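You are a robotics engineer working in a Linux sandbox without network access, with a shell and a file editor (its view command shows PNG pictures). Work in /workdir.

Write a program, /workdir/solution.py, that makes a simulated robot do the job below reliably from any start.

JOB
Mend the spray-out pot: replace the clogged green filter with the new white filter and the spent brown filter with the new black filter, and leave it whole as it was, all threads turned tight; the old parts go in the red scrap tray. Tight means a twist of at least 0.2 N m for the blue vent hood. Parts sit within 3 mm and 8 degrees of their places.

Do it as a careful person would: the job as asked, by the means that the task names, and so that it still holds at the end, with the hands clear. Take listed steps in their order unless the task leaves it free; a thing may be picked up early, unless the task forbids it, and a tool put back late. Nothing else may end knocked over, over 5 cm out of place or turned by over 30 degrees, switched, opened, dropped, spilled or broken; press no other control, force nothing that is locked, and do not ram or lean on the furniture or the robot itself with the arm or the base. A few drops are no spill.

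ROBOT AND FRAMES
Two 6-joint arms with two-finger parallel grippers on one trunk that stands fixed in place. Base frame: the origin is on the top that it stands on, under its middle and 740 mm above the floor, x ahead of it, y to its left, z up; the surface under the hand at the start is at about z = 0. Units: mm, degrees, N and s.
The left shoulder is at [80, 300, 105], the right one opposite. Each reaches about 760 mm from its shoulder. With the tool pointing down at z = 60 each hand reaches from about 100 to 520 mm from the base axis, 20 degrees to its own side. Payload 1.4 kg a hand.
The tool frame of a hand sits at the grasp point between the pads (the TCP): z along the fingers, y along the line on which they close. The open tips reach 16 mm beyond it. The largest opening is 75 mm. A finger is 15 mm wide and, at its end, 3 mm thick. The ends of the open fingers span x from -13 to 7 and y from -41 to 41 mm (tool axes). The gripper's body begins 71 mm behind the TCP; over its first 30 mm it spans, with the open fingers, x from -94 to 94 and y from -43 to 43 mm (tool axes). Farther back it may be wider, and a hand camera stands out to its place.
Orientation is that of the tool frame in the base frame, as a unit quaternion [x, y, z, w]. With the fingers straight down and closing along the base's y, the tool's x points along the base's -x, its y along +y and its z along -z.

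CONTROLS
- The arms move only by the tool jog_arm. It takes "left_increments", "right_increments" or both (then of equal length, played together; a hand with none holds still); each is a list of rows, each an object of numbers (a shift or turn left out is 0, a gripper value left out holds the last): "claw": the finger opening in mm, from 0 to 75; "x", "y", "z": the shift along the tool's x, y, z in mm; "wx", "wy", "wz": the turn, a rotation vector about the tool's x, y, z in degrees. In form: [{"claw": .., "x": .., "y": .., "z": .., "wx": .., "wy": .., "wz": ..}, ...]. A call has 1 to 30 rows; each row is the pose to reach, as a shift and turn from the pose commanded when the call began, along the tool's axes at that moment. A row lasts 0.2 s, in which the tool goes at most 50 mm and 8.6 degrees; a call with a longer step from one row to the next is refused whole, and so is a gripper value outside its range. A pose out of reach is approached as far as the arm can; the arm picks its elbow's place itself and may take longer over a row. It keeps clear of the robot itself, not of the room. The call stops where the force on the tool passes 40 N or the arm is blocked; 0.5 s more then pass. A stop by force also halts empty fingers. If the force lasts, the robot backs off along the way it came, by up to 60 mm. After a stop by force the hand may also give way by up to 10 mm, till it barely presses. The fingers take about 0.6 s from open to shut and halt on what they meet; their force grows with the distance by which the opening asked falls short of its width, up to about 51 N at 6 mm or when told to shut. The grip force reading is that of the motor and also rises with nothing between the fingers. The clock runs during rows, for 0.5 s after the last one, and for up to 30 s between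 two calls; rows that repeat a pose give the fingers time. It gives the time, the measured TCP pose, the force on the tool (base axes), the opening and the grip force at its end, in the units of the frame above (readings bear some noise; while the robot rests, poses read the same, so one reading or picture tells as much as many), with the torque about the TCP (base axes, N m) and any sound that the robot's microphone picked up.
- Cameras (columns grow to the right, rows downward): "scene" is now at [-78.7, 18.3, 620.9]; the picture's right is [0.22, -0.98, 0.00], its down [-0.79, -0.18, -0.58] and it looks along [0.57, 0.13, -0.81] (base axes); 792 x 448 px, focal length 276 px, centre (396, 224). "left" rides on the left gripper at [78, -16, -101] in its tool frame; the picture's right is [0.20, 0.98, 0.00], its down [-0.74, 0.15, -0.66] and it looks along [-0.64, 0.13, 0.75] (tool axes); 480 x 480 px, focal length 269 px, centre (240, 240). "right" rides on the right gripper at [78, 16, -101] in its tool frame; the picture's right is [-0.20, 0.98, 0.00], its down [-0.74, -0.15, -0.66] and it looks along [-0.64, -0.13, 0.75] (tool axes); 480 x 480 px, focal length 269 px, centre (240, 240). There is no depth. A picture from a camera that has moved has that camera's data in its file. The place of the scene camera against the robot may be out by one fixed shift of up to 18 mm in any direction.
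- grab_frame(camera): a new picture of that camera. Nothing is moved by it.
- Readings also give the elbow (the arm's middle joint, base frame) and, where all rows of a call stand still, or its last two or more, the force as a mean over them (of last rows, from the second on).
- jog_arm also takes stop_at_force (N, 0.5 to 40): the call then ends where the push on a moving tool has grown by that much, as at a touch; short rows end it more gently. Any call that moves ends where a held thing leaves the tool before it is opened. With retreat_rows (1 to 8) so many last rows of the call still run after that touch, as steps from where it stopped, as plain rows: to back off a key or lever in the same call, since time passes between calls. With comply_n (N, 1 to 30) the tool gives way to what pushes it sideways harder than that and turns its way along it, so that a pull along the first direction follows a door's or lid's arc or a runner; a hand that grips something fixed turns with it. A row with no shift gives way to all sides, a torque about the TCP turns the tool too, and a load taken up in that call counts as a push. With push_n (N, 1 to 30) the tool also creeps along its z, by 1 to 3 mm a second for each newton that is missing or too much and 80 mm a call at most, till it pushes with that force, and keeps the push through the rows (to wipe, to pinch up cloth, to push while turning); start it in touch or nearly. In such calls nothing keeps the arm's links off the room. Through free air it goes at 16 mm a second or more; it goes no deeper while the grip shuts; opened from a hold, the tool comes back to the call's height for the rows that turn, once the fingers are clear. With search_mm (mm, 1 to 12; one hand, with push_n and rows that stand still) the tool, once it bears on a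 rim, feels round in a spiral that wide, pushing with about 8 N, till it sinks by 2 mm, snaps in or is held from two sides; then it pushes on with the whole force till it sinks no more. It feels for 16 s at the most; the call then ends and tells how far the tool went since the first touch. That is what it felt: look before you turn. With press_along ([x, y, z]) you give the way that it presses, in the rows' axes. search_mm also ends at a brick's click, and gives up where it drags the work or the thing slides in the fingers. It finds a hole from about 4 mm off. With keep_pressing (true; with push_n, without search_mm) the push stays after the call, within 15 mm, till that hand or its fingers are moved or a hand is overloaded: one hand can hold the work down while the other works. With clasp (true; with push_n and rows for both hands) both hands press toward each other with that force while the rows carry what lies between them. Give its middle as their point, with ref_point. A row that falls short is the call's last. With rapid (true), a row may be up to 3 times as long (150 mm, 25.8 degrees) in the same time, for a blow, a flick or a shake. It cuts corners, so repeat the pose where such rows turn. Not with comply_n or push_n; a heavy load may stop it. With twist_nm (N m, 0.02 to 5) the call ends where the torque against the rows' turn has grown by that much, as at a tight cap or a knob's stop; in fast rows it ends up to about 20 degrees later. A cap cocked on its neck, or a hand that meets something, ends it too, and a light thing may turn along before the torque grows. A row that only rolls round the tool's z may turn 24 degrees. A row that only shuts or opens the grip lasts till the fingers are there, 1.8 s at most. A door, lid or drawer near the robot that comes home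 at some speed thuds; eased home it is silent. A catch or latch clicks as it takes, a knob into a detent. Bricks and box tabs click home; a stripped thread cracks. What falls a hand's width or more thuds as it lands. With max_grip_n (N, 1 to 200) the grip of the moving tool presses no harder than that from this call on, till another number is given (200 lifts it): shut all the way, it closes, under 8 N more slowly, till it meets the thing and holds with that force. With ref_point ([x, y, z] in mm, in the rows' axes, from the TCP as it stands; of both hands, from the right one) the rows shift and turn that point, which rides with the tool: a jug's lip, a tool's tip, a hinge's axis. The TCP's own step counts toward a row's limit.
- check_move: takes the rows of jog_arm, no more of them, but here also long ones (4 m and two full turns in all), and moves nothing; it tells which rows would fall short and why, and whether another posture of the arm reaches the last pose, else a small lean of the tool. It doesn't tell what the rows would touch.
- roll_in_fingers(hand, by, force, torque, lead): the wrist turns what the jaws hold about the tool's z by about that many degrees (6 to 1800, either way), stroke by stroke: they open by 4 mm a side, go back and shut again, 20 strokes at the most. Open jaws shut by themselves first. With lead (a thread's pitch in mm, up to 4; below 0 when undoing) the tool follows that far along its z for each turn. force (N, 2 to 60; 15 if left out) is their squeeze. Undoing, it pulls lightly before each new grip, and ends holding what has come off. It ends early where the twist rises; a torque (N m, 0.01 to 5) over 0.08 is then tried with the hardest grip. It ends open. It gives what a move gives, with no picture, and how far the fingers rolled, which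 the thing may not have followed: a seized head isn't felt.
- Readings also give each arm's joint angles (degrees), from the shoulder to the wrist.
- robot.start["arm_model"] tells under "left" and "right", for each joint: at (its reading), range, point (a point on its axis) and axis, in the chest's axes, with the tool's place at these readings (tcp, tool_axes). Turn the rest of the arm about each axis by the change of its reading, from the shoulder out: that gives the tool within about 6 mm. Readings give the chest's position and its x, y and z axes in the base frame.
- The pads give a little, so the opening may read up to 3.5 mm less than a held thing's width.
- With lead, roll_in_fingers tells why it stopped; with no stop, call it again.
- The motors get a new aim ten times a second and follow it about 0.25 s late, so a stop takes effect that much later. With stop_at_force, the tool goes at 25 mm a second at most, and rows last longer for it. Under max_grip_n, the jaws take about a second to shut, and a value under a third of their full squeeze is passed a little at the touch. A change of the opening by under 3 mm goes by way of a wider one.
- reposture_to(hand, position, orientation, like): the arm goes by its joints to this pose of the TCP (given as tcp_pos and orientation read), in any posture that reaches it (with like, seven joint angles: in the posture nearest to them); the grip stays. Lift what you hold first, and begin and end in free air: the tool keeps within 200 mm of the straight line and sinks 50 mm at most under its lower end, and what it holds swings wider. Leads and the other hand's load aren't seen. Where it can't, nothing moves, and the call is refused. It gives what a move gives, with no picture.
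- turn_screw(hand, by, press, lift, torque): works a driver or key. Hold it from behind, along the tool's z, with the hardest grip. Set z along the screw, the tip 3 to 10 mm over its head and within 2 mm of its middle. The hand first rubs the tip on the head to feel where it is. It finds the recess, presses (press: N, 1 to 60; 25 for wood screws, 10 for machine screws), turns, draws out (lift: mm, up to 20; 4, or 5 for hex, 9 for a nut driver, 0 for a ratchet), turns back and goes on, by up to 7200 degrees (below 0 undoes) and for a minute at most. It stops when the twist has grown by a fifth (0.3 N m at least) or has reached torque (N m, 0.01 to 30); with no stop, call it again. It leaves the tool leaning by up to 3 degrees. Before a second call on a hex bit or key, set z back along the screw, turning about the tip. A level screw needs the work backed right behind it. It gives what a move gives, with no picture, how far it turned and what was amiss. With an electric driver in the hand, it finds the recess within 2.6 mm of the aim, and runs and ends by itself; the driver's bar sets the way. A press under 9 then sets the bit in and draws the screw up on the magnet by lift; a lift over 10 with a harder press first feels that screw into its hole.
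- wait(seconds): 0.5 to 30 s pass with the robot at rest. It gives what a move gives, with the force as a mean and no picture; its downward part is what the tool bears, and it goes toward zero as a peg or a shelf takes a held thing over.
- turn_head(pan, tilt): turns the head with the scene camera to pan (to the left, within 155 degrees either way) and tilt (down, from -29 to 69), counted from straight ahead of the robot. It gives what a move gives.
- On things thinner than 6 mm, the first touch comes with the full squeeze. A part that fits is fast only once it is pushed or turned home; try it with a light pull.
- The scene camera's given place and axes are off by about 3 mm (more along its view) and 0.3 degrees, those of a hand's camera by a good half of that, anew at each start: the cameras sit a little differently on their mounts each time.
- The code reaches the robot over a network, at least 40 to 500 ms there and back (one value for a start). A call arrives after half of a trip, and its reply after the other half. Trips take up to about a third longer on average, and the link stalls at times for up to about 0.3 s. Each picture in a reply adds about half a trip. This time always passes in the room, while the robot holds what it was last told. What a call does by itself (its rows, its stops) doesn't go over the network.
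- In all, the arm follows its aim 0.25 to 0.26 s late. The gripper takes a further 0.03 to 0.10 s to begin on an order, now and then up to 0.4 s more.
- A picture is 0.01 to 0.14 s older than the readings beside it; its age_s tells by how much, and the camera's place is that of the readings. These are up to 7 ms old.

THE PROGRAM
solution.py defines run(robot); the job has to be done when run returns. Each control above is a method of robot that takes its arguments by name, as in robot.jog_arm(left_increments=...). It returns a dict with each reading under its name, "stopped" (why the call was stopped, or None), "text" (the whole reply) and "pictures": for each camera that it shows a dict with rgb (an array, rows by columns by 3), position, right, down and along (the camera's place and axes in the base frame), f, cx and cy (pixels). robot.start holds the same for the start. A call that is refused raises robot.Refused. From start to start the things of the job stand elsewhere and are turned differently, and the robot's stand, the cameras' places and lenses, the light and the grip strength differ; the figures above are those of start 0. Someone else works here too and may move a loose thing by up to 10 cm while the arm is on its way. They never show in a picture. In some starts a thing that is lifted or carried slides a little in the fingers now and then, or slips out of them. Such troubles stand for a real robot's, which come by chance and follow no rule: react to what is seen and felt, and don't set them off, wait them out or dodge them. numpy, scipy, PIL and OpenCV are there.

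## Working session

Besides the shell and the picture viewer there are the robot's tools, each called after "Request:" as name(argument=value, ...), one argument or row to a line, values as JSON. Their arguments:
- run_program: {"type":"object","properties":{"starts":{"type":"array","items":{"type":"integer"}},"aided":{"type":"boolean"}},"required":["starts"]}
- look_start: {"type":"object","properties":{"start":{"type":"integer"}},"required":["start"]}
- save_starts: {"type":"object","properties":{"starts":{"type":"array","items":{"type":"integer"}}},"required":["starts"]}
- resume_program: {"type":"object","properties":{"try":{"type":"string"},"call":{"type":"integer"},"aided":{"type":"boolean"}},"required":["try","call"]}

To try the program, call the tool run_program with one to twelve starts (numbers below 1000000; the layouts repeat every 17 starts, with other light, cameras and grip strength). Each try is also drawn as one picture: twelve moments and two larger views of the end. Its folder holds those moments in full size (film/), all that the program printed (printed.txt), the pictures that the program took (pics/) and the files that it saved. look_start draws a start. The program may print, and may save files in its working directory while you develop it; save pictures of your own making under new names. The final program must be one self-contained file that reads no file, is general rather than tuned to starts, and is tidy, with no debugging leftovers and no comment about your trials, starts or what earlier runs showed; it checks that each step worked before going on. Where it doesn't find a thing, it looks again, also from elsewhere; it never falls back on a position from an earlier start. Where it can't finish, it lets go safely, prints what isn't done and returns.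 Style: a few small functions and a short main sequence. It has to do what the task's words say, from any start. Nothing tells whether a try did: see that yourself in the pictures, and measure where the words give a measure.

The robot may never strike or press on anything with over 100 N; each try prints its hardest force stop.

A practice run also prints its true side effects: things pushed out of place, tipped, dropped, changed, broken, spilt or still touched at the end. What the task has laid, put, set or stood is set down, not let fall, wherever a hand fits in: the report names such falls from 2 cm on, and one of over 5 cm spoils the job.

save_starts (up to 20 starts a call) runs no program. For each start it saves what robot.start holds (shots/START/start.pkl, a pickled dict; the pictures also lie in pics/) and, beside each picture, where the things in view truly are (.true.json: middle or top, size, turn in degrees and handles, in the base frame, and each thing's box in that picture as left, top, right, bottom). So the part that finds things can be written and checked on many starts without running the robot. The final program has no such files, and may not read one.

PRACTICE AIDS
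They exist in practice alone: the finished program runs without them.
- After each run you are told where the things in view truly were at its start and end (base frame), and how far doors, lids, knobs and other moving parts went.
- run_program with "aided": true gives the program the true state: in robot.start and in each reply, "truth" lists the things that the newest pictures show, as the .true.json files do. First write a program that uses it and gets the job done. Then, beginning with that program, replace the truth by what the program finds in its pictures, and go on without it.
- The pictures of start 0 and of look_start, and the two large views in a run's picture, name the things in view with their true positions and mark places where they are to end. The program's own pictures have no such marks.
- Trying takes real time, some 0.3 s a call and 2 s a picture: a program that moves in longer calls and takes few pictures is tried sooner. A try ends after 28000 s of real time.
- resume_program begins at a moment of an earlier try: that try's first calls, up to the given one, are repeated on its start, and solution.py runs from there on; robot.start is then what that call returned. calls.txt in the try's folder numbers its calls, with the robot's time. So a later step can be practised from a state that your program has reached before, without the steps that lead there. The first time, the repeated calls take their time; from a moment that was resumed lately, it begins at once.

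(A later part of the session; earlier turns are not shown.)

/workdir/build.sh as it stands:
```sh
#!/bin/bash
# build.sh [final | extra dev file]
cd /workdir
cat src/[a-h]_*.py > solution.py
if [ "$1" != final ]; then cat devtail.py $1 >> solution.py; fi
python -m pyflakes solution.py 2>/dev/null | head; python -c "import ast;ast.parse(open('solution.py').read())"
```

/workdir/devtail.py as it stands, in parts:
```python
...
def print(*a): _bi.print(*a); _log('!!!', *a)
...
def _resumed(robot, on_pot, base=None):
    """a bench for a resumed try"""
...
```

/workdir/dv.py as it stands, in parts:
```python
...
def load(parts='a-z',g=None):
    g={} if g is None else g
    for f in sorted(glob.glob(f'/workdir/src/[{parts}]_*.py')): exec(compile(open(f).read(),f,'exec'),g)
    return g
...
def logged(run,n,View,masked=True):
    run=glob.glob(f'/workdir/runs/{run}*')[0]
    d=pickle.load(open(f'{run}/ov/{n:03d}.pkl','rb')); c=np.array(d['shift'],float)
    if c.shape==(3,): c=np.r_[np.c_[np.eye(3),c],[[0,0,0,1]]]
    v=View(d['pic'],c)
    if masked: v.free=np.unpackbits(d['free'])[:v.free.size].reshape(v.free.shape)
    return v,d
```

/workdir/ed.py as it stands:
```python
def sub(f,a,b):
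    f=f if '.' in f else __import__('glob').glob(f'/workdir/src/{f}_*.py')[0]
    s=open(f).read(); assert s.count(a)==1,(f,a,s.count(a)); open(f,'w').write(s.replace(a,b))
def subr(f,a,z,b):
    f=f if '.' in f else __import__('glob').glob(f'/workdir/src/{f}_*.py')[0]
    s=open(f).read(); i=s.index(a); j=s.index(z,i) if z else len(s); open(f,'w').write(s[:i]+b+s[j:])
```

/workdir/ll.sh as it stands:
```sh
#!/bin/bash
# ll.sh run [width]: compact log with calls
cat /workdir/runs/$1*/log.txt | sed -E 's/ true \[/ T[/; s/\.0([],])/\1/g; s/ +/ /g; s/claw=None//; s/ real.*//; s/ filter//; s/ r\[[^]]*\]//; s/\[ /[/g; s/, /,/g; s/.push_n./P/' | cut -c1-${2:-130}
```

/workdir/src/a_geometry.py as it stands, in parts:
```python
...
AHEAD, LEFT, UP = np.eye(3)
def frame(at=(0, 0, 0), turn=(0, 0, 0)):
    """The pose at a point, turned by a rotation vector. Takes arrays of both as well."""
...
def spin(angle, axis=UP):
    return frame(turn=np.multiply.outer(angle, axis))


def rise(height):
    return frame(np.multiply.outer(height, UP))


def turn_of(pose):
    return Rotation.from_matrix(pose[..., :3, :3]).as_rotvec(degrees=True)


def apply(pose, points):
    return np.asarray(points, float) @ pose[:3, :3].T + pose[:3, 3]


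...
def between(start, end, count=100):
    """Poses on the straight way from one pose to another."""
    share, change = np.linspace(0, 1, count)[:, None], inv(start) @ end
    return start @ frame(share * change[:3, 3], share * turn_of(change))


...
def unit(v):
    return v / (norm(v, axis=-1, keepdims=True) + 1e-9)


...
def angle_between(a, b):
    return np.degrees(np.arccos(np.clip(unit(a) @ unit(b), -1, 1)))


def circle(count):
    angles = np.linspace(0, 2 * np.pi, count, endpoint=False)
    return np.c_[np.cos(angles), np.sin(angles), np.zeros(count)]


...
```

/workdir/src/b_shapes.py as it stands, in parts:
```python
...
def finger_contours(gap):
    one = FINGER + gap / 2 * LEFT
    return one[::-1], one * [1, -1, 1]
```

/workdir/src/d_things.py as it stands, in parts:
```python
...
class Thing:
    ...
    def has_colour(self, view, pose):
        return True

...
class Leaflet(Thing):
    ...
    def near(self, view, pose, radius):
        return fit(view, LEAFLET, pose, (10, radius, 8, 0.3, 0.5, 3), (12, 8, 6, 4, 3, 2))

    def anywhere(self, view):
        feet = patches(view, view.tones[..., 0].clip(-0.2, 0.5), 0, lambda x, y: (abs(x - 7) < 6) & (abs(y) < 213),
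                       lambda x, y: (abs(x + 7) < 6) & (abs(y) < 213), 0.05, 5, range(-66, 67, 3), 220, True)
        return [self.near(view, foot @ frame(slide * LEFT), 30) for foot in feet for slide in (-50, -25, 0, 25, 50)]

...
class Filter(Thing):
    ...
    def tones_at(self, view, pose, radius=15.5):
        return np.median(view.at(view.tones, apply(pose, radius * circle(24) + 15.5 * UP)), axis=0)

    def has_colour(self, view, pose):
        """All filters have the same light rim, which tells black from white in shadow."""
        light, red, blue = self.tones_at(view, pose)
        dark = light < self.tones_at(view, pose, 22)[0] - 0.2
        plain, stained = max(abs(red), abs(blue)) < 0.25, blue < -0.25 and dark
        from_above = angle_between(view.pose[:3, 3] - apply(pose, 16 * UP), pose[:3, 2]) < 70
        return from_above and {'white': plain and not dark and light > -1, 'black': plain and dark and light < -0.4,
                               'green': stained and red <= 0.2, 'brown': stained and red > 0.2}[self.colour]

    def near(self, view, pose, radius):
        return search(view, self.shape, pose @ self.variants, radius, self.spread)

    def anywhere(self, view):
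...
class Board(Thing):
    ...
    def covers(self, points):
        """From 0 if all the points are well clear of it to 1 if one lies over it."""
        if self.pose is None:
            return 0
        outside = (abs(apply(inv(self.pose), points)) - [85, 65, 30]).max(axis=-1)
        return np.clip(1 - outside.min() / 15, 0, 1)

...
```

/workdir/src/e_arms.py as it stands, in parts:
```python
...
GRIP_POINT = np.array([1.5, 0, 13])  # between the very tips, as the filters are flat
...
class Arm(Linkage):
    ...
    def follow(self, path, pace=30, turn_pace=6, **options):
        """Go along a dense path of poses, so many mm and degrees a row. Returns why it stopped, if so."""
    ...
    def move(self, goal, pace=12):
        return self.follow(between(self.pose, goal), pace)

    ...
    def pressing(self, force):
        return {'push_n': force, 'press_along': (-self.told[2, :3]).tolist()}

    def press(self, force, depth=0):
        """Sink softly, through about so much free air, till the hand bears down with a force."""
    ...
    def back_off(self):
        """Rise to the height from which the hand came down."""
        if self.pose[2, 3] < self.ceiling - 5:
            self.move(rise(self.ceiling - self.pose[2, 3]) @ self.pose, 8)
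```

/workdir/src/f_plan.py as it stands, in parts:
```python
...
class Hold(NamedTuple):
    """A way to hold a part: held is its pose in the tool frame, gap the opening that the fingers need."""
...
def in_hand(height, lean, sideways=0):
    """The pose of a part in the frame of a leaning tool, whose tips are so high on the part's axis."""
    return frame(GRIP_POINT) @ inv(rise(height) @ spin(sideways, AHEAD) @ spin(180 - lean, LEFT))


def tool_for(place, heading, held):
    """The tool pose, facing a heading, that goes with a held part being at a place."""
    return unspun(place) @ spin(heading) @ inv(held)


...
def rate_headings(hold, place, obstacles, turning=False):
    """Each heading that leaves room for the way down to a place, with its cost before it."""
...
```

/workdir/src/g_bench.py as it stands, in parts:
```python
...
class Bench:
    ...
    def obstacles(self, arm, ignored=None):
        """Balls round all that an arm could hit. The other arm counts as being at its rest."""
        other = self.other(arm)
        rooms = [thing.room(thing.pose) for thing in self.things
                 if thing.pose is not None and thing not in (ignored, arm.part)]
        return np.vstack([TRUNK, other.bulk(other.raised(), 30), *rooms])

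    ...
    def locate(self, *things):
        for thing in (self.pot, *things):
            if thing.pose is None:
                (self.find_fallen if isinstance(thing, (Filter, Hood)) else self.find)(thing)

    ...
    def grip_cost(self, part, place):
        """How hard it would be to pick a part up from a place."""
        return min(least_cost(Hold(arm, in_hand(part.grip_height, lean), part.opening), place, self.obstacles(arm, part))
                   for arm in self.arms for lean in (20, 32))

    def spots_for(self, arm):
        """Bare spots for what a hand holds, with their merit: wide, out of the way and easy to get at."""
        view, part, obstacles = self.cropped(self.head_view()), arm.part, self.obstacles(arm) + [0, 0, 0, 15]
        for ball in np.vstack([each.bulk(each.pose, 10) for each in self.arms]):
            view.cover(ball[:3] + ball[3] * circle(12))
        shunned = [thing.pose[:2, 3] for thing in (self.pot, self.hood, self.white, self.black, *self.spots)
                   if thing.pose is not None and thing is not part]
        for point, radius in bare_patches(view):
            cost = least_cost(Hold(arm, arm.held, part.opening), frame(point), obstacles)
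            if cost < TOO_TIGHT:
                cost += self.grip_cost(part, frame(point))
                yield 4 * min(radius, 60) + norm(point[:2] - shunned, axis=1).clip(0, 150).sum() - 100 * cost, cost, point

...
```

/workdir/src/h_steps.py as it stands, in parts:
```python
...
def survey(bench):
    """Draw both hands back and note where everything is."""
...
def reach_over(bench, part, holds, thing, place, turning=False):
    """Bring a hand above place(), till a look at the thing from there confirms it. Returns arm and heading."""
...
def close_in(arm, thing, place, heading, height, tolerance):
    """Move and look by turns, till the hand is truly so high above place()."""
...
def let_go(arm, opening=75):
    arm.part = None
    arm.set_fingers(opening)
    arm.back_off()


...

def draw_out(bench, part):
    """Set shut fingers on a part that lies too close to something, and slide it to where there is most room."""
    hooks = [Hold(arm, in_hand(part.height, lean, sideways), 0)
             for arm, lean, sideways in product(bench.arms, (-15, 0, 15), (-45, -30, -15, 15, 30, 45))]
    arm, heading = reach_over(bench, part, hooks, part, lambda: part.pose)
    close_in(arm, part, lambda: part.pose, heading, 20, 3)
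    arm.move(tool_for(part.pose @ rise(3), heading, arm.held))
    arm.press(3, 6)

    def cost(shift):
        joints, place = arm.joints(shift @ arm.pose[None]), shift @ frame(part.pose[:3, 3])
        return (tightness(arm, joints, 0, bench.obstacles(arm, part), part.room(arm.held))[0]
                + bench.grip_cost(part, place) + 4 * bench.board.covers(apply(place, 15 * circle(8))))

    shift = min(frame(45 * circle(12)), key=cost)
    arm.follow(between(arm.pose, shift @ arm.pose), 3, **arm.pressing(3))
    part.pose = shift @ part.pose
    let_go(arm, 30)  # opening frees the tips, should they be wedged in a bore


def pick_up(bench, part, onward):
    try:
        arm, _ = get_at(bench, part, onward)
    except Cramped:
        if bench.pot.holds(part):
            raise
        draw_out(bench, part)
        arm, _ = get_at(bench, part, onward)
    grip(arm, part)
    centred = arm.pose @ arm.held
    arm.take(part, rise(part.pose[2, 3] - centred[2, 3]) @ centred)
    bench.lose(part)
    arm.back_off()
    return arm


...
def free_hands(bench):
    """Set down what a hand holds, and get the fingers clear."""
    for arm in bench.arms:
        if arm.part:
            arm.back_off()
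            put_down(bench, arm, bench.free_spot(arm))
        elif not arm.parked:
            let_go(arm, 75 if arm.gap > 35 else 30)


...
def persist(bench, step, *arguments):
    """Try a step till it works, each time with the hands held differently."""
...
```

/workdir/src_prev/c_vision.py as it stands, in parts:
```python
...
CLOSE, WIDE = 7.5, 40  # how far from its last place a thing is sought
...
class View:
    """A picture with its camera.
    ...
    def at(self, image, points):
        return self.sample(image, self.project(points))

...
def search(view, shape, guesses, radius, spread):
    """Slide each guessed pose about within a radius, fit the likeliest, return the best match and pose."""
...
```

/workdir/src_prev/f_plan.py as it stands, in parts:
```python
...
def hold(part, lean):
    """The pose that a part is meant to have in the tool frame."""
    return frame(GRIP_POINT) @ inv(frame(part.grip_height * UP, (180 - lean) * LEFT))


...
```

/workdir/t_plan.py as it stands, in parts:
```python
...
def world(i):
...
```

View /workdir/pics/z.png

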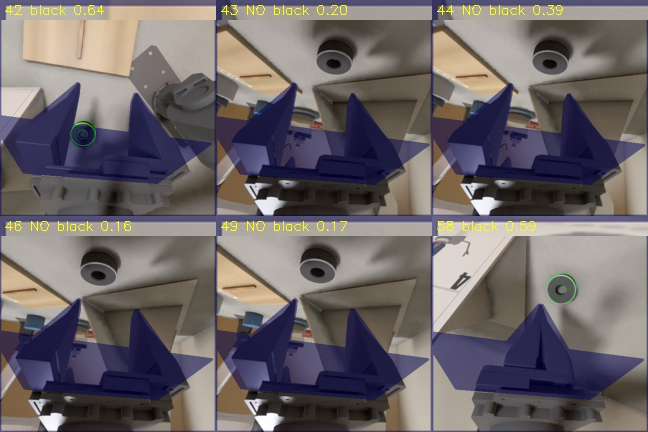

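```bash
cd /workdir; export OMP_NUM_THREADS=1 OPENBLAS_NUM_THREADS=1; cat dv.py | head -60; cat > t_tmp.py <<'E'
from dv import *
load('a-h',globals())
import pickle
f=Filter('black')
for n,prev in ((43,(220.8,234.3,-13.7)),(46,(237.3,242.5,-11.3)),(49,(234.6,242.1,-7.7))):
    try: d=pickle.load(open(f'runs/038_start628/ov/{n:03d}.pkl','rb'))
    except Exception as e: print(e); continue
    v=View(d['pic'],d['shift']); v.free=np.unpackbits(d['free'])[:v.grey.size].reshape(v.grey.shape); v.depths=(-20,0,20)
    print(n,'cam',v.pose[:3,3])
    for g in (prev,(220,240,-2),(220,240,5)):
        m,p=f.near(v,frame(g),WIDE); print('  ',g,round(m,2),p[:3,3].round(1),turn_of(p).round(0),f.has_colour(v,p),angle_between(v.pose[:3,3]-apply(p,16*UP),p[:3,2]).round())
    print('  any',[(round(m,2),p[:3,3].round(0).tolist()) for m,p in f.anywhere(v)][:4])
E
python t_tmp.py
```

```text
"""dev helpers on top of src"""
import sys,pickle,json,time,glob
import numpy as np
def load(parts='a-z',g=None):
    g={} if g is None else g
    for f in sorted(glob.glob(f'/workdir/src/[{parts}]_*.py')): exec(compile(open(f).read(),f,'exec'),g)
    return g
np.set_printoptions(precision=1,suppress=True,linewidth=200)
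def start(i):
    s=pickle.load(open(f'/workdir/shots/{i}/start.pkl','rb'))
    T={t['name']:t for t in json.load(open(f'/workdir/shots/{i}/pics/000_scene.true.json'))['things']}
    return s,T
def overlay(view,items,scale=3,crop=None,gamma=.7,text=''):
    import cv2
    im=(255*(view.rgb/255)**gamma)[:,:,::-1].astype(np.uint8)
    im=np.where(view.free[...,None]>0,im,im//2+np.array([40,0,0],np.uint8))
    im=cv2.resize(im,None,fx=scale,fy=scale,interpolation=cv2.INTER_CUBIC)
    for k,(shape,pose) in enumerate(items):
        for p in view.trace(shape,pose)[1]:
            if abs(p).max()<5000: cv2.circle(im,tuple(((p+.5)*scale*16-8).astype(int)),12,[(0,255,0),(0,0,255),(255,255,0),(255,0,255)][k%4],-1,cv2.LINE_AA,4)
    if crop is not None:
        x0,y0,x1,y1=(np.array(crop)*scale).astype(int); P=1000; im=np.pad(im,((P,P),(P,P),(0,0)))[y0+P:y1+P,x0+P:x1+P].copy()
    cv2.putText(im,text,(4,14),0,.45,(0,255,255),1)
    return im
def sheet(ims,nc,out='/workdir/pics/z.png'):
    import cv2
    H=max(i.shape[0] for i in ims);W=max(i.shape[1] for i in ims)
    ims=[np.pad(i,((0,H-i.shape[0]),(0,W-i.shape[1]),(0,0))) for i in ims]
    while len(ims)%nc: ims.append(ims[0]*0)
    cv2.imwrite(out,np.vstack([np.hstack(ims[k:k+nc]) for k in range(0,len(ims),nc)]))
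def logged(run,n,View,masked=True):
    run=glob.glob(f'/workdir/runs/{run}*')[0]
    d=pickle.load(open(f'{run}/ov/{n:03d}.pkl','rb')); c=np.array(d['shift'],float)
    if c.shape==(3,): c=np.r_[np.c_[np.eye(3),c],[[0,0,0,1]]]
    v=View(d['pic'],c)
    if masked: v.free=np.unpackbits(d['free'])[:v.free.size].reshape(v.free.shape)
    return v,d
43 cam [185.  358.6 108. ]
   (220.8, 234.3, -13.7) 0.69 [224.3 235.8  -0.8] [ 0. -2.  0.] False 54.0
   (220, 240, -2) 0.69 [224.3 235.7  -0.8] [ 0. -2.  0.] False 54.0
   (220, 240, 5) 0.69 [224.3 235.7  -0.8] [ 0. -2. -0.] False 54.0
  any [(0.37, [227.0, 230.0, -12.0]), (0.36, [308.0, 278.0, 5.0]), (0.14, [119.0, 249.0, 14.0]), (0.34, [287.0, 225.0, -8.0])]
46 cam [191.1 366.5 103.2]
   (237.3, 242.5, -11.3) 0.68 [224.5 238.4  -0.7] [ 1. -2. -0.] False 57.0
   (220, 240, -2) 0.68 [224.5 238.4  -0.7] [ 1. -2.  0.] False 57.0
   (220, 240, 5) 0.68 [224.5 238.4  -0.7] [ 1. -2. -0.] False 57.0
  any [(0.5, [224.0, 240.0, -0.0]), (0.09, [210.0, 320.0, 21.0]), (0.32, [303.0, 277.0, 5.0])]
49 cam [191.4 366.4 107.5]
   (234.6, 242.1, -7.7) 0.67 [224.9 238.3  -0.9] [ 0. -2. -0.] False 55.0
   (220, 240, -2) 0.67 [224.9 238.3  -0.9] [ 0. -2. -0.] False 55.0
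   (220, 240, 5) 0.67 [224.9 238.3  -0.9] [ 0. -2. -0.] False 55.0
  any [(0.21, [219.0, 250.0, 1.0]), (0.67, [225.0, 238.0, -1.0]), (0.09, [205.0, 317.0, 20.0]), (0.3, [289.0, 285.0, 15.0])]
```

```bash
cd /workdir; export OMP_NUM_THREADS=1 OPENBLAS_NUM_THREADS=1; cat > t_tmp.py <<'E'
from dv import *
load('a-h',globals())
f=Filter('black')
for n in (43,46,49):
    v,d=logged('038_start628',n,View); v.depths=(-20,0,20)
    m,p=f.near(v,frame((220,240,-2)),WIDE)
    print(n,[np.round(100*f.tones_at(v,p,r)) for r in (12,15.5,19,21,22,23)], np.median(v.at(v.rgb,apply(p,15.5*circle(24)+15.5*UP)),axis=0))
    print(np.round(100*v.at(v.tones,apply(p,22*circle(24)+15.5*UP))[:,0]))
    print(np.round(100*v.at(v.tones,apply(p,22.5*circle(24)+14.8*UP))[:,0]))
E
python t_tmp.py; cat t_col.py | head -40; ls -la set.pkl
```

```text
43 [array([-27.,  -6.,  19.], dtype=float32), array([-28.,  -6.,  19.], dtype=float32), array([-31.,  -6.,  19.], dtype=float32), array([-18.,  -6.,  18.], dtype=float32), array([38., -7., 17.], dtype=float32), array([54., -7., 15.], dtype=float32)] [49.1 47.6 49.2]
[48. 57. 52. 46. 37. 16. 16. 21. 37. 41. 38. 48. 53. 69. 56. 42. 28. 15. 15. 15. 15. 16. 24. 39.]
[ 53.  65.  57.  15.  -9. -35. -31. -46. -38. -17. -11.  14.  57.  71.  62.  36.  14.   2.  -9.  -7.  -7.  -3.   4.  27.]
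46 [array([-24.,  -5.,  19.], dtype=float32), array([-24.,  -6.,  19.], dtype=float32), array([-23.,  -6.,  19.], dtype=float32), array([-12.,  -6.,  18.], dtype=float32), array([54., -7., 16.], dtype=float32), array([55., -6., 15.], dtype=float32)] [51.9 49.9 51.7]
[53. 65. 71. 70. 63. 59. 55. 62. 58. 19. 39. 60. 68. 64. 57. 40. 26. 22. 14. 13. 18. 17. 26. 41.]
[ 60.  73.  65.  31.   1.  -6. -13. -25. -12. -38. -18.  18.  67.  74.  59.  31.   5.  -1. -13. -10.  -2.  -1.   9.  33.]
49 [array([-23.,  -5.,  19.], dtype=float32), array([-23.,  -5.,  19.], dtype=float32), array([-24.,  -6.,  19.], dtype=float32), array([-11.,  -6.,  18.], dtype=float32), array([55., -6., 16.], dtype=float32), array([59., -7., 14.], dtype=float32)] [55.  53.1 55. ]
[57. 70. 67. 68. 65. 58. 56. 61. 57. 25. 41. 60. 68. 60. 54. 35. 29. 18. 15. 19.  9. 18. 29. 43.]
[ 65.  74.  65.  33.  10.  -5. -14. -24. -22. -28. -10.  16.  68.  74.  61.  28.   6.   0. -10.  -4. -14.   0.  10.  37.]
from dv import *
load('a-d',globals())
L=pickle.load(open('runs/007_start0/log.pkl','rb')); ims=[]
for i,n in ((0,'brown'),(2,'brown'),(2,'green'),(3,'brown'),(4,'green'),(6,'green'),(7,'green'),(7,'brown'),(14,'white'),(15,'white'),(16,'black'),(17,'black'),(17,'white')):
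    r=L[i]; v=View(list(r['pictures'].values())[0]); t=[t for t in r['truth'] if n in t['name']][0]
    F=Filter(n); m,p=search(v,F.shape,frame(np.array(t['centre'])-8*UP)@F.variants,20,F.spread)
    print(i,n,round(m,2),apply(p,8*UP)-t['centre'],turn_of(unspun(p)),t['tilt'],np.round(100*F.tones_at(v,p)),F.colour_at(v,p))
    c=v.project(apply(p,8*UP)); ims.append(overlay(v,[(F.shape,p)],3,(c[0]-70,c[1]-60,c[0]+70,c[1]+60),text=f'{i} {m:.2f}'))
sheet(ims,4)
-rw-r--r-- 1 agent agent 557029 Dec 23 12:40 set.pkl
```

```bash
cd /workdir; cat > t_tmp.py <<'E'
import re,glob,numpy as np
np.set_printoptions(precision=0,suppress=True,linewidth=200)
D={}
for f in glob.glob('runs/0[23]*/log.txt'):
    for l in open(f):
        m=re.search(r'#\d+ (held )?(\w+) filter m=([\d.]+) .*tones \[ *(-?\d+)\. +(-?\d+)\. +(-?\d+)\. *\] rim (-?\d+)',l)
        if m and float(m[3])>0.45: D.setdefault(m[2],[]).append([int(m[k]) for k in (4,5,6,7)])
for k,v in D.items():
    v=np.array(v,float); v=np.c_[v[:,:3],v[:,3]-v[:,0]]
    print(k,len(v))
    for q in (0,0.5,2,50,98,99.5,100): print('  ',q,np.percentile(v,q,axis=0))
E
python t_tmp.py
```

```text
white 746
   0 [-152.   -8.  -35.  -56.]
   0.5 [-135.   -4.  -27.  -48.]
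   2 [-111.   -3.  -18.  -42.]
   50 [-27.   3.   0. -20.]
   98 [60. 16.  6. 33.]
   99.5 [68. 19.  7. 54.]
   100 [73. 23. 12. 70.]
black 900
   0 [-291.   -6.  -30.   39.]
   0.5 [-287.   -4.  -20.   43.]
   2 [-273.   -3.  -13.   51.]
   50 [-138.    2.    6.   88.]
   98 [-56.  18.  11. 154.]
   99.5 [-43.  22.  14. 167.]
   100 [-30.  30.  17. 196.]
brown 171
   0 [-237.   34.  -83.   43.]
   0.5 [-234.   34.  -83.   51.]
   2 [-227.   41.  -80.   55.]
   50 [-174.   52.  -59.   87.]
   98 [-40.  64. -42. 131.]
   99.5 [-33.  69. -36. 136.]
   100 [-26.  71. -35. 142.]
green 145
   0 [-206.  -10. -118.   22.]
   0.5 [-200.   -9. -118.   26.]
   2 [-191.   -9. -114.   29.]
   50 [-129.   -5.  -96.   45.]
   98 [-78.   3. -81.  90.]
   99.5 [-61.   5. -80.  95.]
   100 [-59.   6. -79.  95.]
```

```bash
cd /workdir; export OMP_NUM_THREADS=1 OPENBLAS_NUM_THREADS=1; python - <<'E'
from ed import *
subr('d','''        dark = light < self.tones_at''','''        from_above''','''        below_rim = self.tones_at(view, pose, 22)[0] - light
        dark, plain = below_rim > 0.2, max(abs(red), abs(blue)) < 0.3
        stained = dark and blue < -0.3
''')
sub('d','''{'white': plain and not dark and light > -1, 'black': plain and dark and light < -0.4,
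''','''{'white': plain and not dark and light > -1,
                               'black': plain and dark and light - below_rim < -0.7,
''')
E
cat > t_tmp.py <<'E'
from t_plan import *
np.set_printoptions(precision=1,suppress=True,linewidth=220)
b,s=world(16); b.pot.parts=[]; b.hood.pose=frame((110,-124,0)); b.white.pose=None
p=b.black; p.pose=frame((123,208,5),(-8.5,13.5,0))
print('dir',np.arange(0,360,30))
for L in (30,45,60,75):
    print(L,'grip',np.array([b.grip_cost(p,frame([123,208,0]+L*d)) for d in circle(12)]),'board',np.array([b.board.covers([123,208,0]+L*d+15*circle(8)) for d in circle(12)]))
for d in circle(12)[[0,11]]:
  for r in (0,15):
    pl=p.pose@frame(r*d)
    hooks=[Hold(arm,in_hand(16,lean,side),0) for arm,lean,side in product(b.arms,(-15,0,15,30),(-45,-30,-15,0,15,30,45))]
    ch=sorted([(round(c,1),h.arm.side[0],round(np.degrees(np.arctan2(-h.held[0,2],-h.held[2,2]))),round(np.degrees(np.arcsin(h.held[1,2]))),round(hd)) for h in hooks for c,hd in rate_headings(h,pl,b.obstacles(h.arm,p))])
    print(d,r,ch[:9])
E
python t_tmp.py; grep -h "check left" runs/038_start6{11,45}/log.txt runs/031_start526/log.txt | head -30 | cut -c1-190
```

```text
dir [  0  30  60  90 120 150 180 210 240 270 300 330]
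30 grip [ 2.6  5.9 12.  12.  12.  12.  12.  12.   2.1  1.3  1.1  0.7] board [0.  0.  0.  0.  0.6 1.  1.  1.  1.  1.  1.  0.4]
45 grip [ 1.6  5.4 12.  12.  12.  12.  12.   3.3  0.9  0.5  0.5  0.4] board [0.  0.  0.  0.  0.  0.8 1.  1.  1.  1.  1.  0. ]
60 grip [ 5.7  2.6 12.  12.  12.  12.  12.   1.5  0.7  0.3  0.3  2.3] board [0. 0. 0. 0. 0. 0. 1. 1. 1. 1. 1. 0.]
75 grip [12.   1.3 12.  12.  12.  12.  12.   1.1  0.2  0.1  0.3  5.6] board [0.  0.  0.  0.  0.  0.  0.4 1.  1.  1.  1.  0. ]
[1. 0. 0.] 0 [(np.float64(0.2), 'l', 0, 45, -41), (np.float64(0.3), 'l', -15, 0, -116), (np.float64(0.3), 'l', -15, 0, -101), (np.float64(0.4), 'l', -15, 0, -131), (np.float64(0.5), 'l', -15, 45, -56), (np.float64(0.5), 'l', 15, 30, -11), (np.float64(0.5), 'l', 15, 45, -26), (np.float64(0.6), 'l', 30, 30, 4), (np.float64(0.7), 'l', 30, 15, 19)]
[1. 0. 0.] 15 [(np.float64(0.1), 'l', -15, 0, -95), (np.float64(0.2), 'l', 0, 45, -35), (np.float64(0.2), 'l', 15, 45, -20), (np.float64(0.2), 'l', 30, 30, -5), (np.float64(0.3), 'l', -15, 0, -110), (np.float64(0.4), 'l', -15, 0, -125), (np.float64(0.5), 'l', 30, 30, 10), (np.float64(0.6), 'l', -15, 45, -50), (np.float64(0.6), 'l', 0, 0, -95)]
[ 0.9 -0.5  0. ] 0 [(np.float64(0.2), 'l', 0, 45, -41), (np.float64(0.3), 'l', -15, 0, -116), (np.float64(0.3), 'l', -15, 0, -101), (np.float64(0.4), 'l', -15, 0, -131), (np.float64(0.5), 'l', -15, 45, -56), (np.float64(0.5), 'l', 15, 30, -11), (np.float64(0.5), 'l', 15, 45, -26), (np.float64(0.6), 'l', 30, 30, 4), (np.float64(0.7), 'l', 30, 15, 19)]
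[ 0.9 -0.5  0. ] 15 [(np.float64(0.1), 'l', -15, 0, -98), (np.float64(0.1), 'l', 0, 45, -38), (np.float64(0.1), 'l', 30, 30, -8), (np.float64(0.2), 'l', 15, 45, -23), (np.float64(0.3), 'l', -15, 0, -113), (np.float64(0.3), 'l', -15, 45, -53), (np.float64(0.3), 'l', 0, 0, -98), (np.float64(0.4), 'l', -15, 0, -128), (np.float64(0.4), 'l', 30, 30, 7)]
    check left no: [124.4 163.6  25.9] lean 16 rel 91 n22 (row 22: the arm would meet the robot's body; short by 6.0 mm and 0.0 degrees; no clear po
    check left no: [123.6 163.2  25.7] lean 20 rel 91 n22 (row 22: the arm would meet the robot's body; short by 10.0 mm and 0.0 degrees; no clear p
    check left no: [121.2 185.9  20.9] lean 32 rel 62 n22 (row 21: the arm would meet the robot's body; short by 27.0 mm and 0.0 degrees; no clear p
    check left no: [122.2 184.6  21.2] lean 28 rel 77 n22 (row 21: the arm would meet the robot's body; short by 6.0 mm and 0.0 degrees; no clear po
    check left no: [120.4 185.9  20.5] lean 36 rel 63 n22 (row 21: the arm would meet the robot's body; short by 32.0 mm and 0.0 degrees; no clear p
    check left no: [121.4 184.4  20.9] lean 32 rel 77 n22 (row 21: the arm would meet the robot's body; short by 10.0 mm and 0.0 degrees; no clear p
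    check left no: [122.1 185.9  21.2] lean 28 rel 62 n22 (row 21: the arm would meet the robot's body; short by 21.0 mm and 0.0 degrees; no clear p
    check left no: [120.6 184.2  20.5] lean 36 rel 78 n22 (row 21: the arm would meet the robot's body; short by 11.0 mm and 0.0 degrees; no clear p
    check left no: [123.1 184.9  21.5] lean 24 rel 77 n22 (row 21: the arm would meet the robot's body; short by 3.0 mm and 0.0 degrees; no clear po
    check left no: [130.6 183.5  16.7] lean 27 rel 76 n22 (row 22: the arm would meet the robot's body; short by 28.0 mm and 0.0 degrees; no clear p
    check left no: [121.5 186.3  20.5] lean 32 rel 62 n22 (row 21: the arm would meet the robot's body; short by 22.0 mm and 0.0 degrees; no clear p
    check left no: [122.5 185.1  20.9] lean 28 rel 77 n22 (row 21: the arm would meet the robot's body; short by 5.0 mm and 0.0 degrees; no clear po
    check left no: [120.7 186.3  20.1] lean 36 rel 62 n22 (row 21: the arm would meet the robot's body; short by 29.0 mm and 0.0 degrees; no clear p
    check left no: [121.7 184.9  20.5] lean 32 rel 77 n22 (row 21: the arm would meet the robot's body; short by 8.0 mm and 0.0 degrees; no clear po
    check left no: [122.3 186.3  20.9] lean 28 rel 62 n22 (row 21: the arm would meet the robot's body; short by 16.0 mm and 0.0 degrees; no clear p
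    check left no: [120.9 184.7  20.1] lean 36 rel 78 n22 (row 21: the arm would meet the robot's body; short by 11.0 mm and 0.0 degrees; no clear p
    check left no: [123.3 185.3  21.2] lean 24 rel 77 n22 (row 22: the arm would meet the robot's body; short by 26.0 mm and 0.0 degrees; no clear p
    check left no: [120.8 186.3  20.5] lean 32 rel 62 n22 (row 21: the arm would meet the robot's body; short by 29.0 mm and 0.0 degrees; no clear p
    check left no: [121.8 185.   20.9] lean 28 rel 77 n22 (row 21: the arm would meet the robot's body; short by 10.0 mm and 0.0 degrees; no clear p
    check left no: [120.  186.3  20.1] lean 36 rel 62 n22 (row 21: the arm would meet the robot's body; short by 33.0 mm and 0.0 degrees; no clear p
    check left no: [121.  184.8  20.5] lean 32 rel 77 n22 (row 21: the arm would meet the robot's body; short by 14.0 mm and 0.0 degrees; no clear p
    check left no: [121.6 186.3  20.9] lean 28 rel 62 n22 (row 21: the arm would meet the robot's body; short by 24.0 mm and 0.0 degrees; no clear p
    check left no: [120.2 184.6  20.1] lean 36 rel 78 n22 (row 21: the arm would meet the robot's body; short by 16.0 mm and 0.0 degrees; no clear p
    check left no: [122.6 185.3  21.2] lean 24 rel 77 n22 (row 21: the arm would meet the robot's body; short by 8.0 mm and 0.0 degrees; no clear po
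    check left no: [130.9 183.6  18.7] lean 36 rel 83 n22 (row 21: the arm would meet the robot's body; short by 16.0 mm and 0.0 degrees; no clear p
    check left no: [131.6 183.9  19.1] lean 32 rel 82 n22 (row 21: the arm would meet the robot's body; short by 20.0 mm and 0.0 degrees; no clear p
    check left no: [130.6 185.   18.5] lean 38 rel 67 n22 (row 21: the arm would meet the robot's body; short by 37.0 mm and 1.0 degrees; no clear p
    check left no: [131.9 182.   19. ] lean 27 rel 76 n22 (row 22: the arm would meet the robot's body; short by 15.0 mm and 0.0 degrees; no clear p
    check left no: [132.8 182.3  19.3] lean 23 rel 76 n22 (row 22: the arm would meet the robot's body; short by 13.0 mm and 0.0 degrees; no clear p
    check left no: [131.1 181.8  18.7] lean 31 rel 76 n22 (row 22: the arm would meet the robot's body; short by 21.0 mm and 0.0 degrees; no clear p
```

```bash
cd /workdir; python - <<'E'
from ed import *
subr('h','def draw_out(','def pick_up','''def draw_out(bench, part):
    """Set a fingertip on a part that lies too close to something, and slide it to where there is more room."""
    shift = bench.way_out(part)

    def rim():
        return frame(2 / 3 * part.radius * unit(shift)) @ part.pose

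    def onward(hold):
        return rate_headings(hold, frame(rim()[:3, 3] + shift), bench.obstacles(hold.arm, part))

    holds = [Hold(arm, under_fingertip(part.height, lean, sideways), 0)
             for arm, lean, sideways in product(bench.arms, (-15, 0, 15, 30), range(-45, 46, 15))]
    holds = [hold._replace(cost=min(onward(hold))[0]) for hold in holds if onward(hold)]
    arm, heading = reach_over(bench, part, holds, part, rim)
    close_in(arm, part, rim, heading, 20, 3)
    arm.move(rise(4) @ tool_for(rim(), heading, arm.held))
    arm.press(3, 6)
    _, turned = min(onward(Hold(arm, arm.held, 0)), key=lambda choice: choice[0] + abs(choice[1] - heading) / 30,
                    default=(0, heading))
    end = frame(shift) @ arm.pose @ arm.held @ spin(turned - heading) @ inv(arm.held)
    arm.follow(between(arm.pose, end), 3, 3, **arm.pressing(3))
    part.pose = frame(shift) @ part.pose
    arm.back_off()


''')
sub('h','let_go(arm, 75 if arm.gap > 35 else 30)','let_go(arm, 75 if arm.gap > 5 else 0)')
sub('f','def tool_for(','''def under_fingertip(height, lean, sideways):
    """Likewise, with the lowest corner of the shut fingers there."""
    held, corners = in_hand(height, lean, sideways), np.vstack(finger_contours(0))
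    return frame(corners[(corners @ held[:3, 2]).argmin()] - GRIP_POINT) @ held


def tool_for(''')
sub('g','    def spots_for(','''    def way_out(self, part):
        """The short shift that would take a part to where it is easiest to pick up."""
        obstacles = self.obstacles(self.arms[0], part)

        def cost(shift):
            place = frame(part.pose[:3, 3] + shift)
            room = part.room(place)
            overlap = (room[:, 3:] + obstacles[:, 3] - cdist(room[:, :3], obstacles[:, :3])).max()
            return self.grip_cost(part, place) + max(overlap, 0) + 4 * self.board.covers(room[:, :3])

        return min(45 * circle(12), key=cost)

    def spots_for(''')
E
cat > exp13.py <<'E'
def dev_run(robot):
    b=_resumed(robot,['white'],base=16)
    b.hood.pose=None
    survey(b)
    b.locate(b.hood)
    for st in ((bring,b.black,b.pot),(clear_away,)): print(persist(b,*st))
E
./build.sh exp13.py; sed -n 166,169p runs/038_start611/calls.txt
```

```text
166 343.4 s jog_arm
167 343.5 s grab_frame
168 347.6 s jog_arm
169 349.0 s jog_arm
```

Request:
resume_program(
  try="038_start611",
  call=168,
)

```text
start 611: the program ran to its end; ended at 774 s after 190 calls; force stops 0; side effects: none; picture: runs/039_start611/film.png
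truly, at the start (base frame, mm): spray-out pot middle [248.0, -90.0, 71.0], turned -68.0 degrees; white filter middle [168.0, 70.0, 17.0], turned 128.0 degrees; black filter middle [127.0, 208.0, 13.0], turned -162.0 degrees; blue vent hood middle [262.0, -125.0, 121.0], turned -68.0 degrees; scrap tray top [413.0, -321.0, 4.0], turned -81.0 degrees; red scrap tray middle [413.0, -321.0, 11.0], turned -81.0 degrees; red bead middle [619.0, -382.0, 7.0], turned -44.0 degrees; spray-out pot leaflet middle [438.0, 77.0, 133.0], turned -39.0 degrees; filter board middle [103.0, 110.0, 7.0], turned -48.0 degrees
truly, at the end (base frame, mm): spray-out pot middle [248.0, -90.0, 71.0], turned -67.0 degrees; white filter middle [262.0, -124.0, 114.0], turned 113.0 degrees; black filter middle [178.0, 168.0, 8.0], turned -179.0 degrees; blue vent hood middle [113.0, -124.0, 23.0], turned 68.0 degrees; clogged green filter middle [407.0, -284.0, 12.0], turned -154.0 degrees; spent brown filter middle [419.0, -359.0, 12.0], turned -152.0 degrees; scrap tray top [413.0, -321.0, 4.0], turned -81.0 degrees; red scrap tray middle [413.0, -321.0, 11.0], turned -81.0 degrees; spray-out pot leaflet middle [438.0, 77.0, 133.0], turned -39.0 degrees; filter board middle [103.0, 110.0, 7.0], turned -48.0 degrees; red bead middle [619.0, -382.0, 7.0], turned -44.0 degrees
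there is no room for a hand with the black filter
the left hand was held up on its way
there is no room for a hand with the black filter
the left hand was held up on its way
there is no room for a hand with the black filter
no hand can get at the black filter
there is no room for a hand with the black filter
False
True
```

```bash
cd /workdir; ./ll.sh 039 150 | awk '/bring \[.black/{f=1} /put_on_post/{if(f)exit} f' | grep -vE "^ check" | head -70
```

```text
== bring ['black','pot'] #9
== pick_up ['black'] #9
== draw_out ['black'] #9
 #10 t398 l n2 claw=0 p[269.4 300.7 210. ] e[-0.9 0.2 -0.4] F[2.4,-0.6,1.4] T[0.02,0.05,0.03] g0.0 
 #12 t402 l n15  p[139.8 193.2 97.2] e[0.2 -1.1 1.2] F[0.5,-0.7,1.2] T[-0.01,0.08,0] g0.0 
 approach left lean 0 side 45 heading -38 rel 15 to [134.8 201.1 5.6]
 v7 #13 black m=0.73 [127. 209.3 5.6] t[-7.7 13.9] h-2 tones [-122. 1. 5.] rim -37
 #15 t406 l n4  p[150.3 195.7 55.1] e[3.2 1.2 1.7] F[-0.2,-0.1,1.6] T[0.03,-0.06,0] g0.0 
 v8 #16 black m=0.74 [128.2 208.8 5.8] t[-8.3 13.8] h-2 tones [-129. -0. 7.] rim -37
 #17 t408 l n2  p[149.2 194.4 37.8] e[0.9 0.2 0.1] F[-0.5,-0.6,1.6] T[0.06,-0.02,0.04] g0.0 
 #18 t410 l n7  {P: 3} p[149.4 196. 32.1] e[0.2 1.6 -5.7] F[-0.1,-0.9,3.3] T[0.05,0.02,0.04] g0.0 
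 #19 t414 l n15  {P: 3} p[179.7 177.4 16. ] e[-7.3 3.8 -16.4] F[-4.4,1.4,4.4] T[0.01,0.02,0] g0.0 
 #20 t416 l n10  p[183.2 171.7 91.9] e[3.5 -5.7 -3.5] F[0.8,0.5,-1.6] T[-0.1,0.08,-0.05] g0.0 
 #21 t418 l n2 claw=64 p[184.3 172.2 92.6] e[1.1 0.5 0.7] F[-1.7,2.6,-0.7] T[-0.05,0.01,-0.01] g63.8 
 #24 t424 l n23  p[167.7 186.4 87.2] e[0.2 -0.3 -0.4] F[0.9,-1,0.2] T[-0.08,0.03,0.03] g63.8 
 approach left lean -16 side 0 heading -152 rel -105 to [167.2 186.3 5.8]
 v9 #25 black m=0.58 [123.7 201.2 2.2] t[-7.7 9.9] h-1 tones [-127. 1. 3.] rim -40
!!! there is no room for a hand with the black
== free_hands [] #25
 #26 t427 l n2 claw=75 p[167.9 186.9 87.2] e[0.2 0.5 0. ] F[0.5,-2,1.3] T[-0.01,-0.01,-0.02] g74.8 
== bring ['black','pot'] #26
== pick_up ['black'] #26
== draw_out ['black'] #26
 #27 t430 l n2 claw=0 p[167.8 186.7 87. ] e[-0.1 -0.2 -0.2] F[0.2,-0.1,0.5] T[0,-0.03,0.03] g0.0 
 #29 t436 l n25  p[139.8 186.8 93.8] e[-1. -0.9 0.4] F[-0.5,3.1,-1.2] T[-0.06,0.09,0.02] g0.0 
 approach left lean 15 side 45 heading -24 rel 30 to [136.7 193.7 2.2]
 v10 #30 black m=0.76 [128. 211.9 6.4] t[-7.4 13.2] h-2 tones [-124. 2. 6.] rim -44
 #32 t440 l n4  p[146.8 200. 56.2] e[0.1 1.8 0.9] F[0.2,-0.7,1.8] T[0.03,-0.03,0] g0.0 
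 v11 #33 black m=0.73 [128.4 211.4 6.3] t[-7.3 13.5] h-2 tones [-135. 3. 6.] rim -58
 #34 t441 l n2  p[148.5 197.7 38.8] e[1.3 0. -0.3] F[-1.1,-0.9,1.5] T[0.02,0.02,0] g0.0 
 #35 t443 l n7  {P: 3} p[148.3 197.4 29.1] e[-0.2 -0.3 -9.7] F[0.6,-0.9,2.3] T[0.04,0.03,0.02] g0.0 
 #36 t447 l n15  {P: 3} p[179. 181.7 15.8] e[-7.4 6.7 -13.5] F[-1.1,-1.1,-0.7] T[-0.11,-0.03,0] g0.0 
 #37 t450 l n11  p[180.9 177.3 94. ] e[1.9 -4.4 -3.3] F[0.4,-0.2,-1.5] T[-0.04,0.03,-0.01] g0.0 
 #38 t452 l n2 claw=64 p[181.6 177.6 94.3] e[0.7 0.3 0.3] F[0.9,-0.7,-0.8] T[-0.05,0.04,-0.02] g64.0 
 #40 t454 l n9  p[167.5 193.5 86.8] e[2.1 2.1 -0.7] F[-0.3,-1,-1.9] T[0.02,0.01,-0.04] g64.0 stopped in row 9 (left hand): the arm was blocked (upper 
 TEXT the left upper arm leant on something,up to 61 N | hardest press of base,trunk or arm so far: 60 N | stops so far: 1
 STOP stopped in row 9 (left hand): the arm was blocked (upper arm on something outside); the commanded pose is now the measured one stopped in row 9 
!!! the left hand was held up on its way
== free_hands [] #40
 #41 t456 l n2 claw=75 p[167.5 193.4 86.7] e[-0. -0.1 -0.1] F[0.3,-1.1,-0.3] T[0,-0.02,0] g75.0 
 TEXT the left upper arm leant on something,up to 5 N | hardest press of base,trunk or arm so far: 60 N | stops so far: 1
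== bring ['black','pot'] #41
== pick_up ['black'] #41
 #42 t457 l n2 claw=64 p[167.5 193.4 86.7] e[0. 0. 0.] F[-0.2,-0.6,-0.3] T[-0.01,0,0.02] g64.0 
 TEXT hardest press of base,trunk or arm so far: 60 N | stops so far: 1
 #45 t464 l n26  p[168.8 187.7 88.5] e[1.2 -1.2 0.5] F[-0.4,-2.3,1.8] T[-0.05,-0.03,0.02] g64.0 
 TEXT hardest press of base,trunk or arm so far: 60 N | stops so far: 1
 approach left lean -16 side 0 heading -151 rel -105 to [167.4 188.9 6.3]
 v12 #46 black m=0.51 [122.8 202.5 3.1] t[-11.3 9.7] h-1 tones [-129. 5. 3.] rim -37
== draw_out ['black'] #46
 #47 t468 l n2 claw=0 p[167.7 187.6 87.9] e[-1.1 -0.1 -0.6] F[0.4,1,-0.6] T[-0.03,0,-0.04] g0.0 
 TEXT hardest press of base,trunk or arm so far: 60 N | stops so far: 1
 #49 t475 l n25  p[138.5 190.9 94.8] e[-1.3 0.1 0.1] F[1.3,0.2,1.7] T[-0.04,0.07,-0.02] g0.0 
 TEXT hardest press of base,trunk or arm so far: 60 N | stops so far: 1
 approach left lean 15 side 45 heading -24 rel 30 to [135.8 195. 3.1]
 v13 #50 black m=0.75 [125.8 212.7 6.3] t[-7.4 13.5] h-3 tones [-130. 2. 5.] rim -44
 #52 t478 l n4  p[146.6 202.2 55.9] e[2. 3.1 0.7] F[-0.5,-0.6,1.8] T[-0.01,-0.03,0.02] g0.0 
 TEXT hardest press of base,trunk or arm so far: 60 N | stops so far: 1
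 v14 #53 black m=0.73 [126.4 212.6 6.3] t[-7.4 13.5] h-3 tones [-135. 3. 4.] rim -57
 #54 t480 l n1  p[145.1 199.3 54.7] e[-0.2 0.4 -0.5] F[0.3,0.3,-0.2] T[0.04,0.04,0] g0.0 
 TEXT hardest press of base,trunk or arm so far: 60 N | stops so far: 1
 v15 #55 black m=0.74 [126.4 211.7 6.2] t[-7.7 13.6] h-3 tones [-133. 3. 5.] rim -51
 #56 t481 l n2  p[145.5 196.5 39.2] e[0.2 -1.6 0.1] F[0.8,-2.6,0] T[0.02,0.01,0.02] g0.0 
 TEXT hardest press of base,trunk or arm so far: 60 N | stops so far: 1
 #57 t483 l n7  {P: 3} p[146.6 198.9 31.6] e[1.1 2.4 -7.6] F[1.1,1,4.3] T[0.01,0,0.04] g0.0 
 TEXT hardest press of base,trunk or arm so far: 60 N | stops so far: 1
 #58 t487 l n15  {P: 3} p[177.4 177.2 16.2] e[-7.2 0.6 -15.6] F[-2.5,0,3.9] T[-0.01,0.01,0.03] g0.0 
 TEXT hardest press of base,trunk or arm so far: 60 N | stops so far: 1
 #59 t489 l n11  p[181.8 173.7 95.4] e[4.4 -3.5 -1.8] F[0.2,-1.3,-0.5] T[-0.03,0.03,0.02] g0.0 
 TEXT hardest press of base,trunk or arm so far: 60 N | stops so far: 1
```

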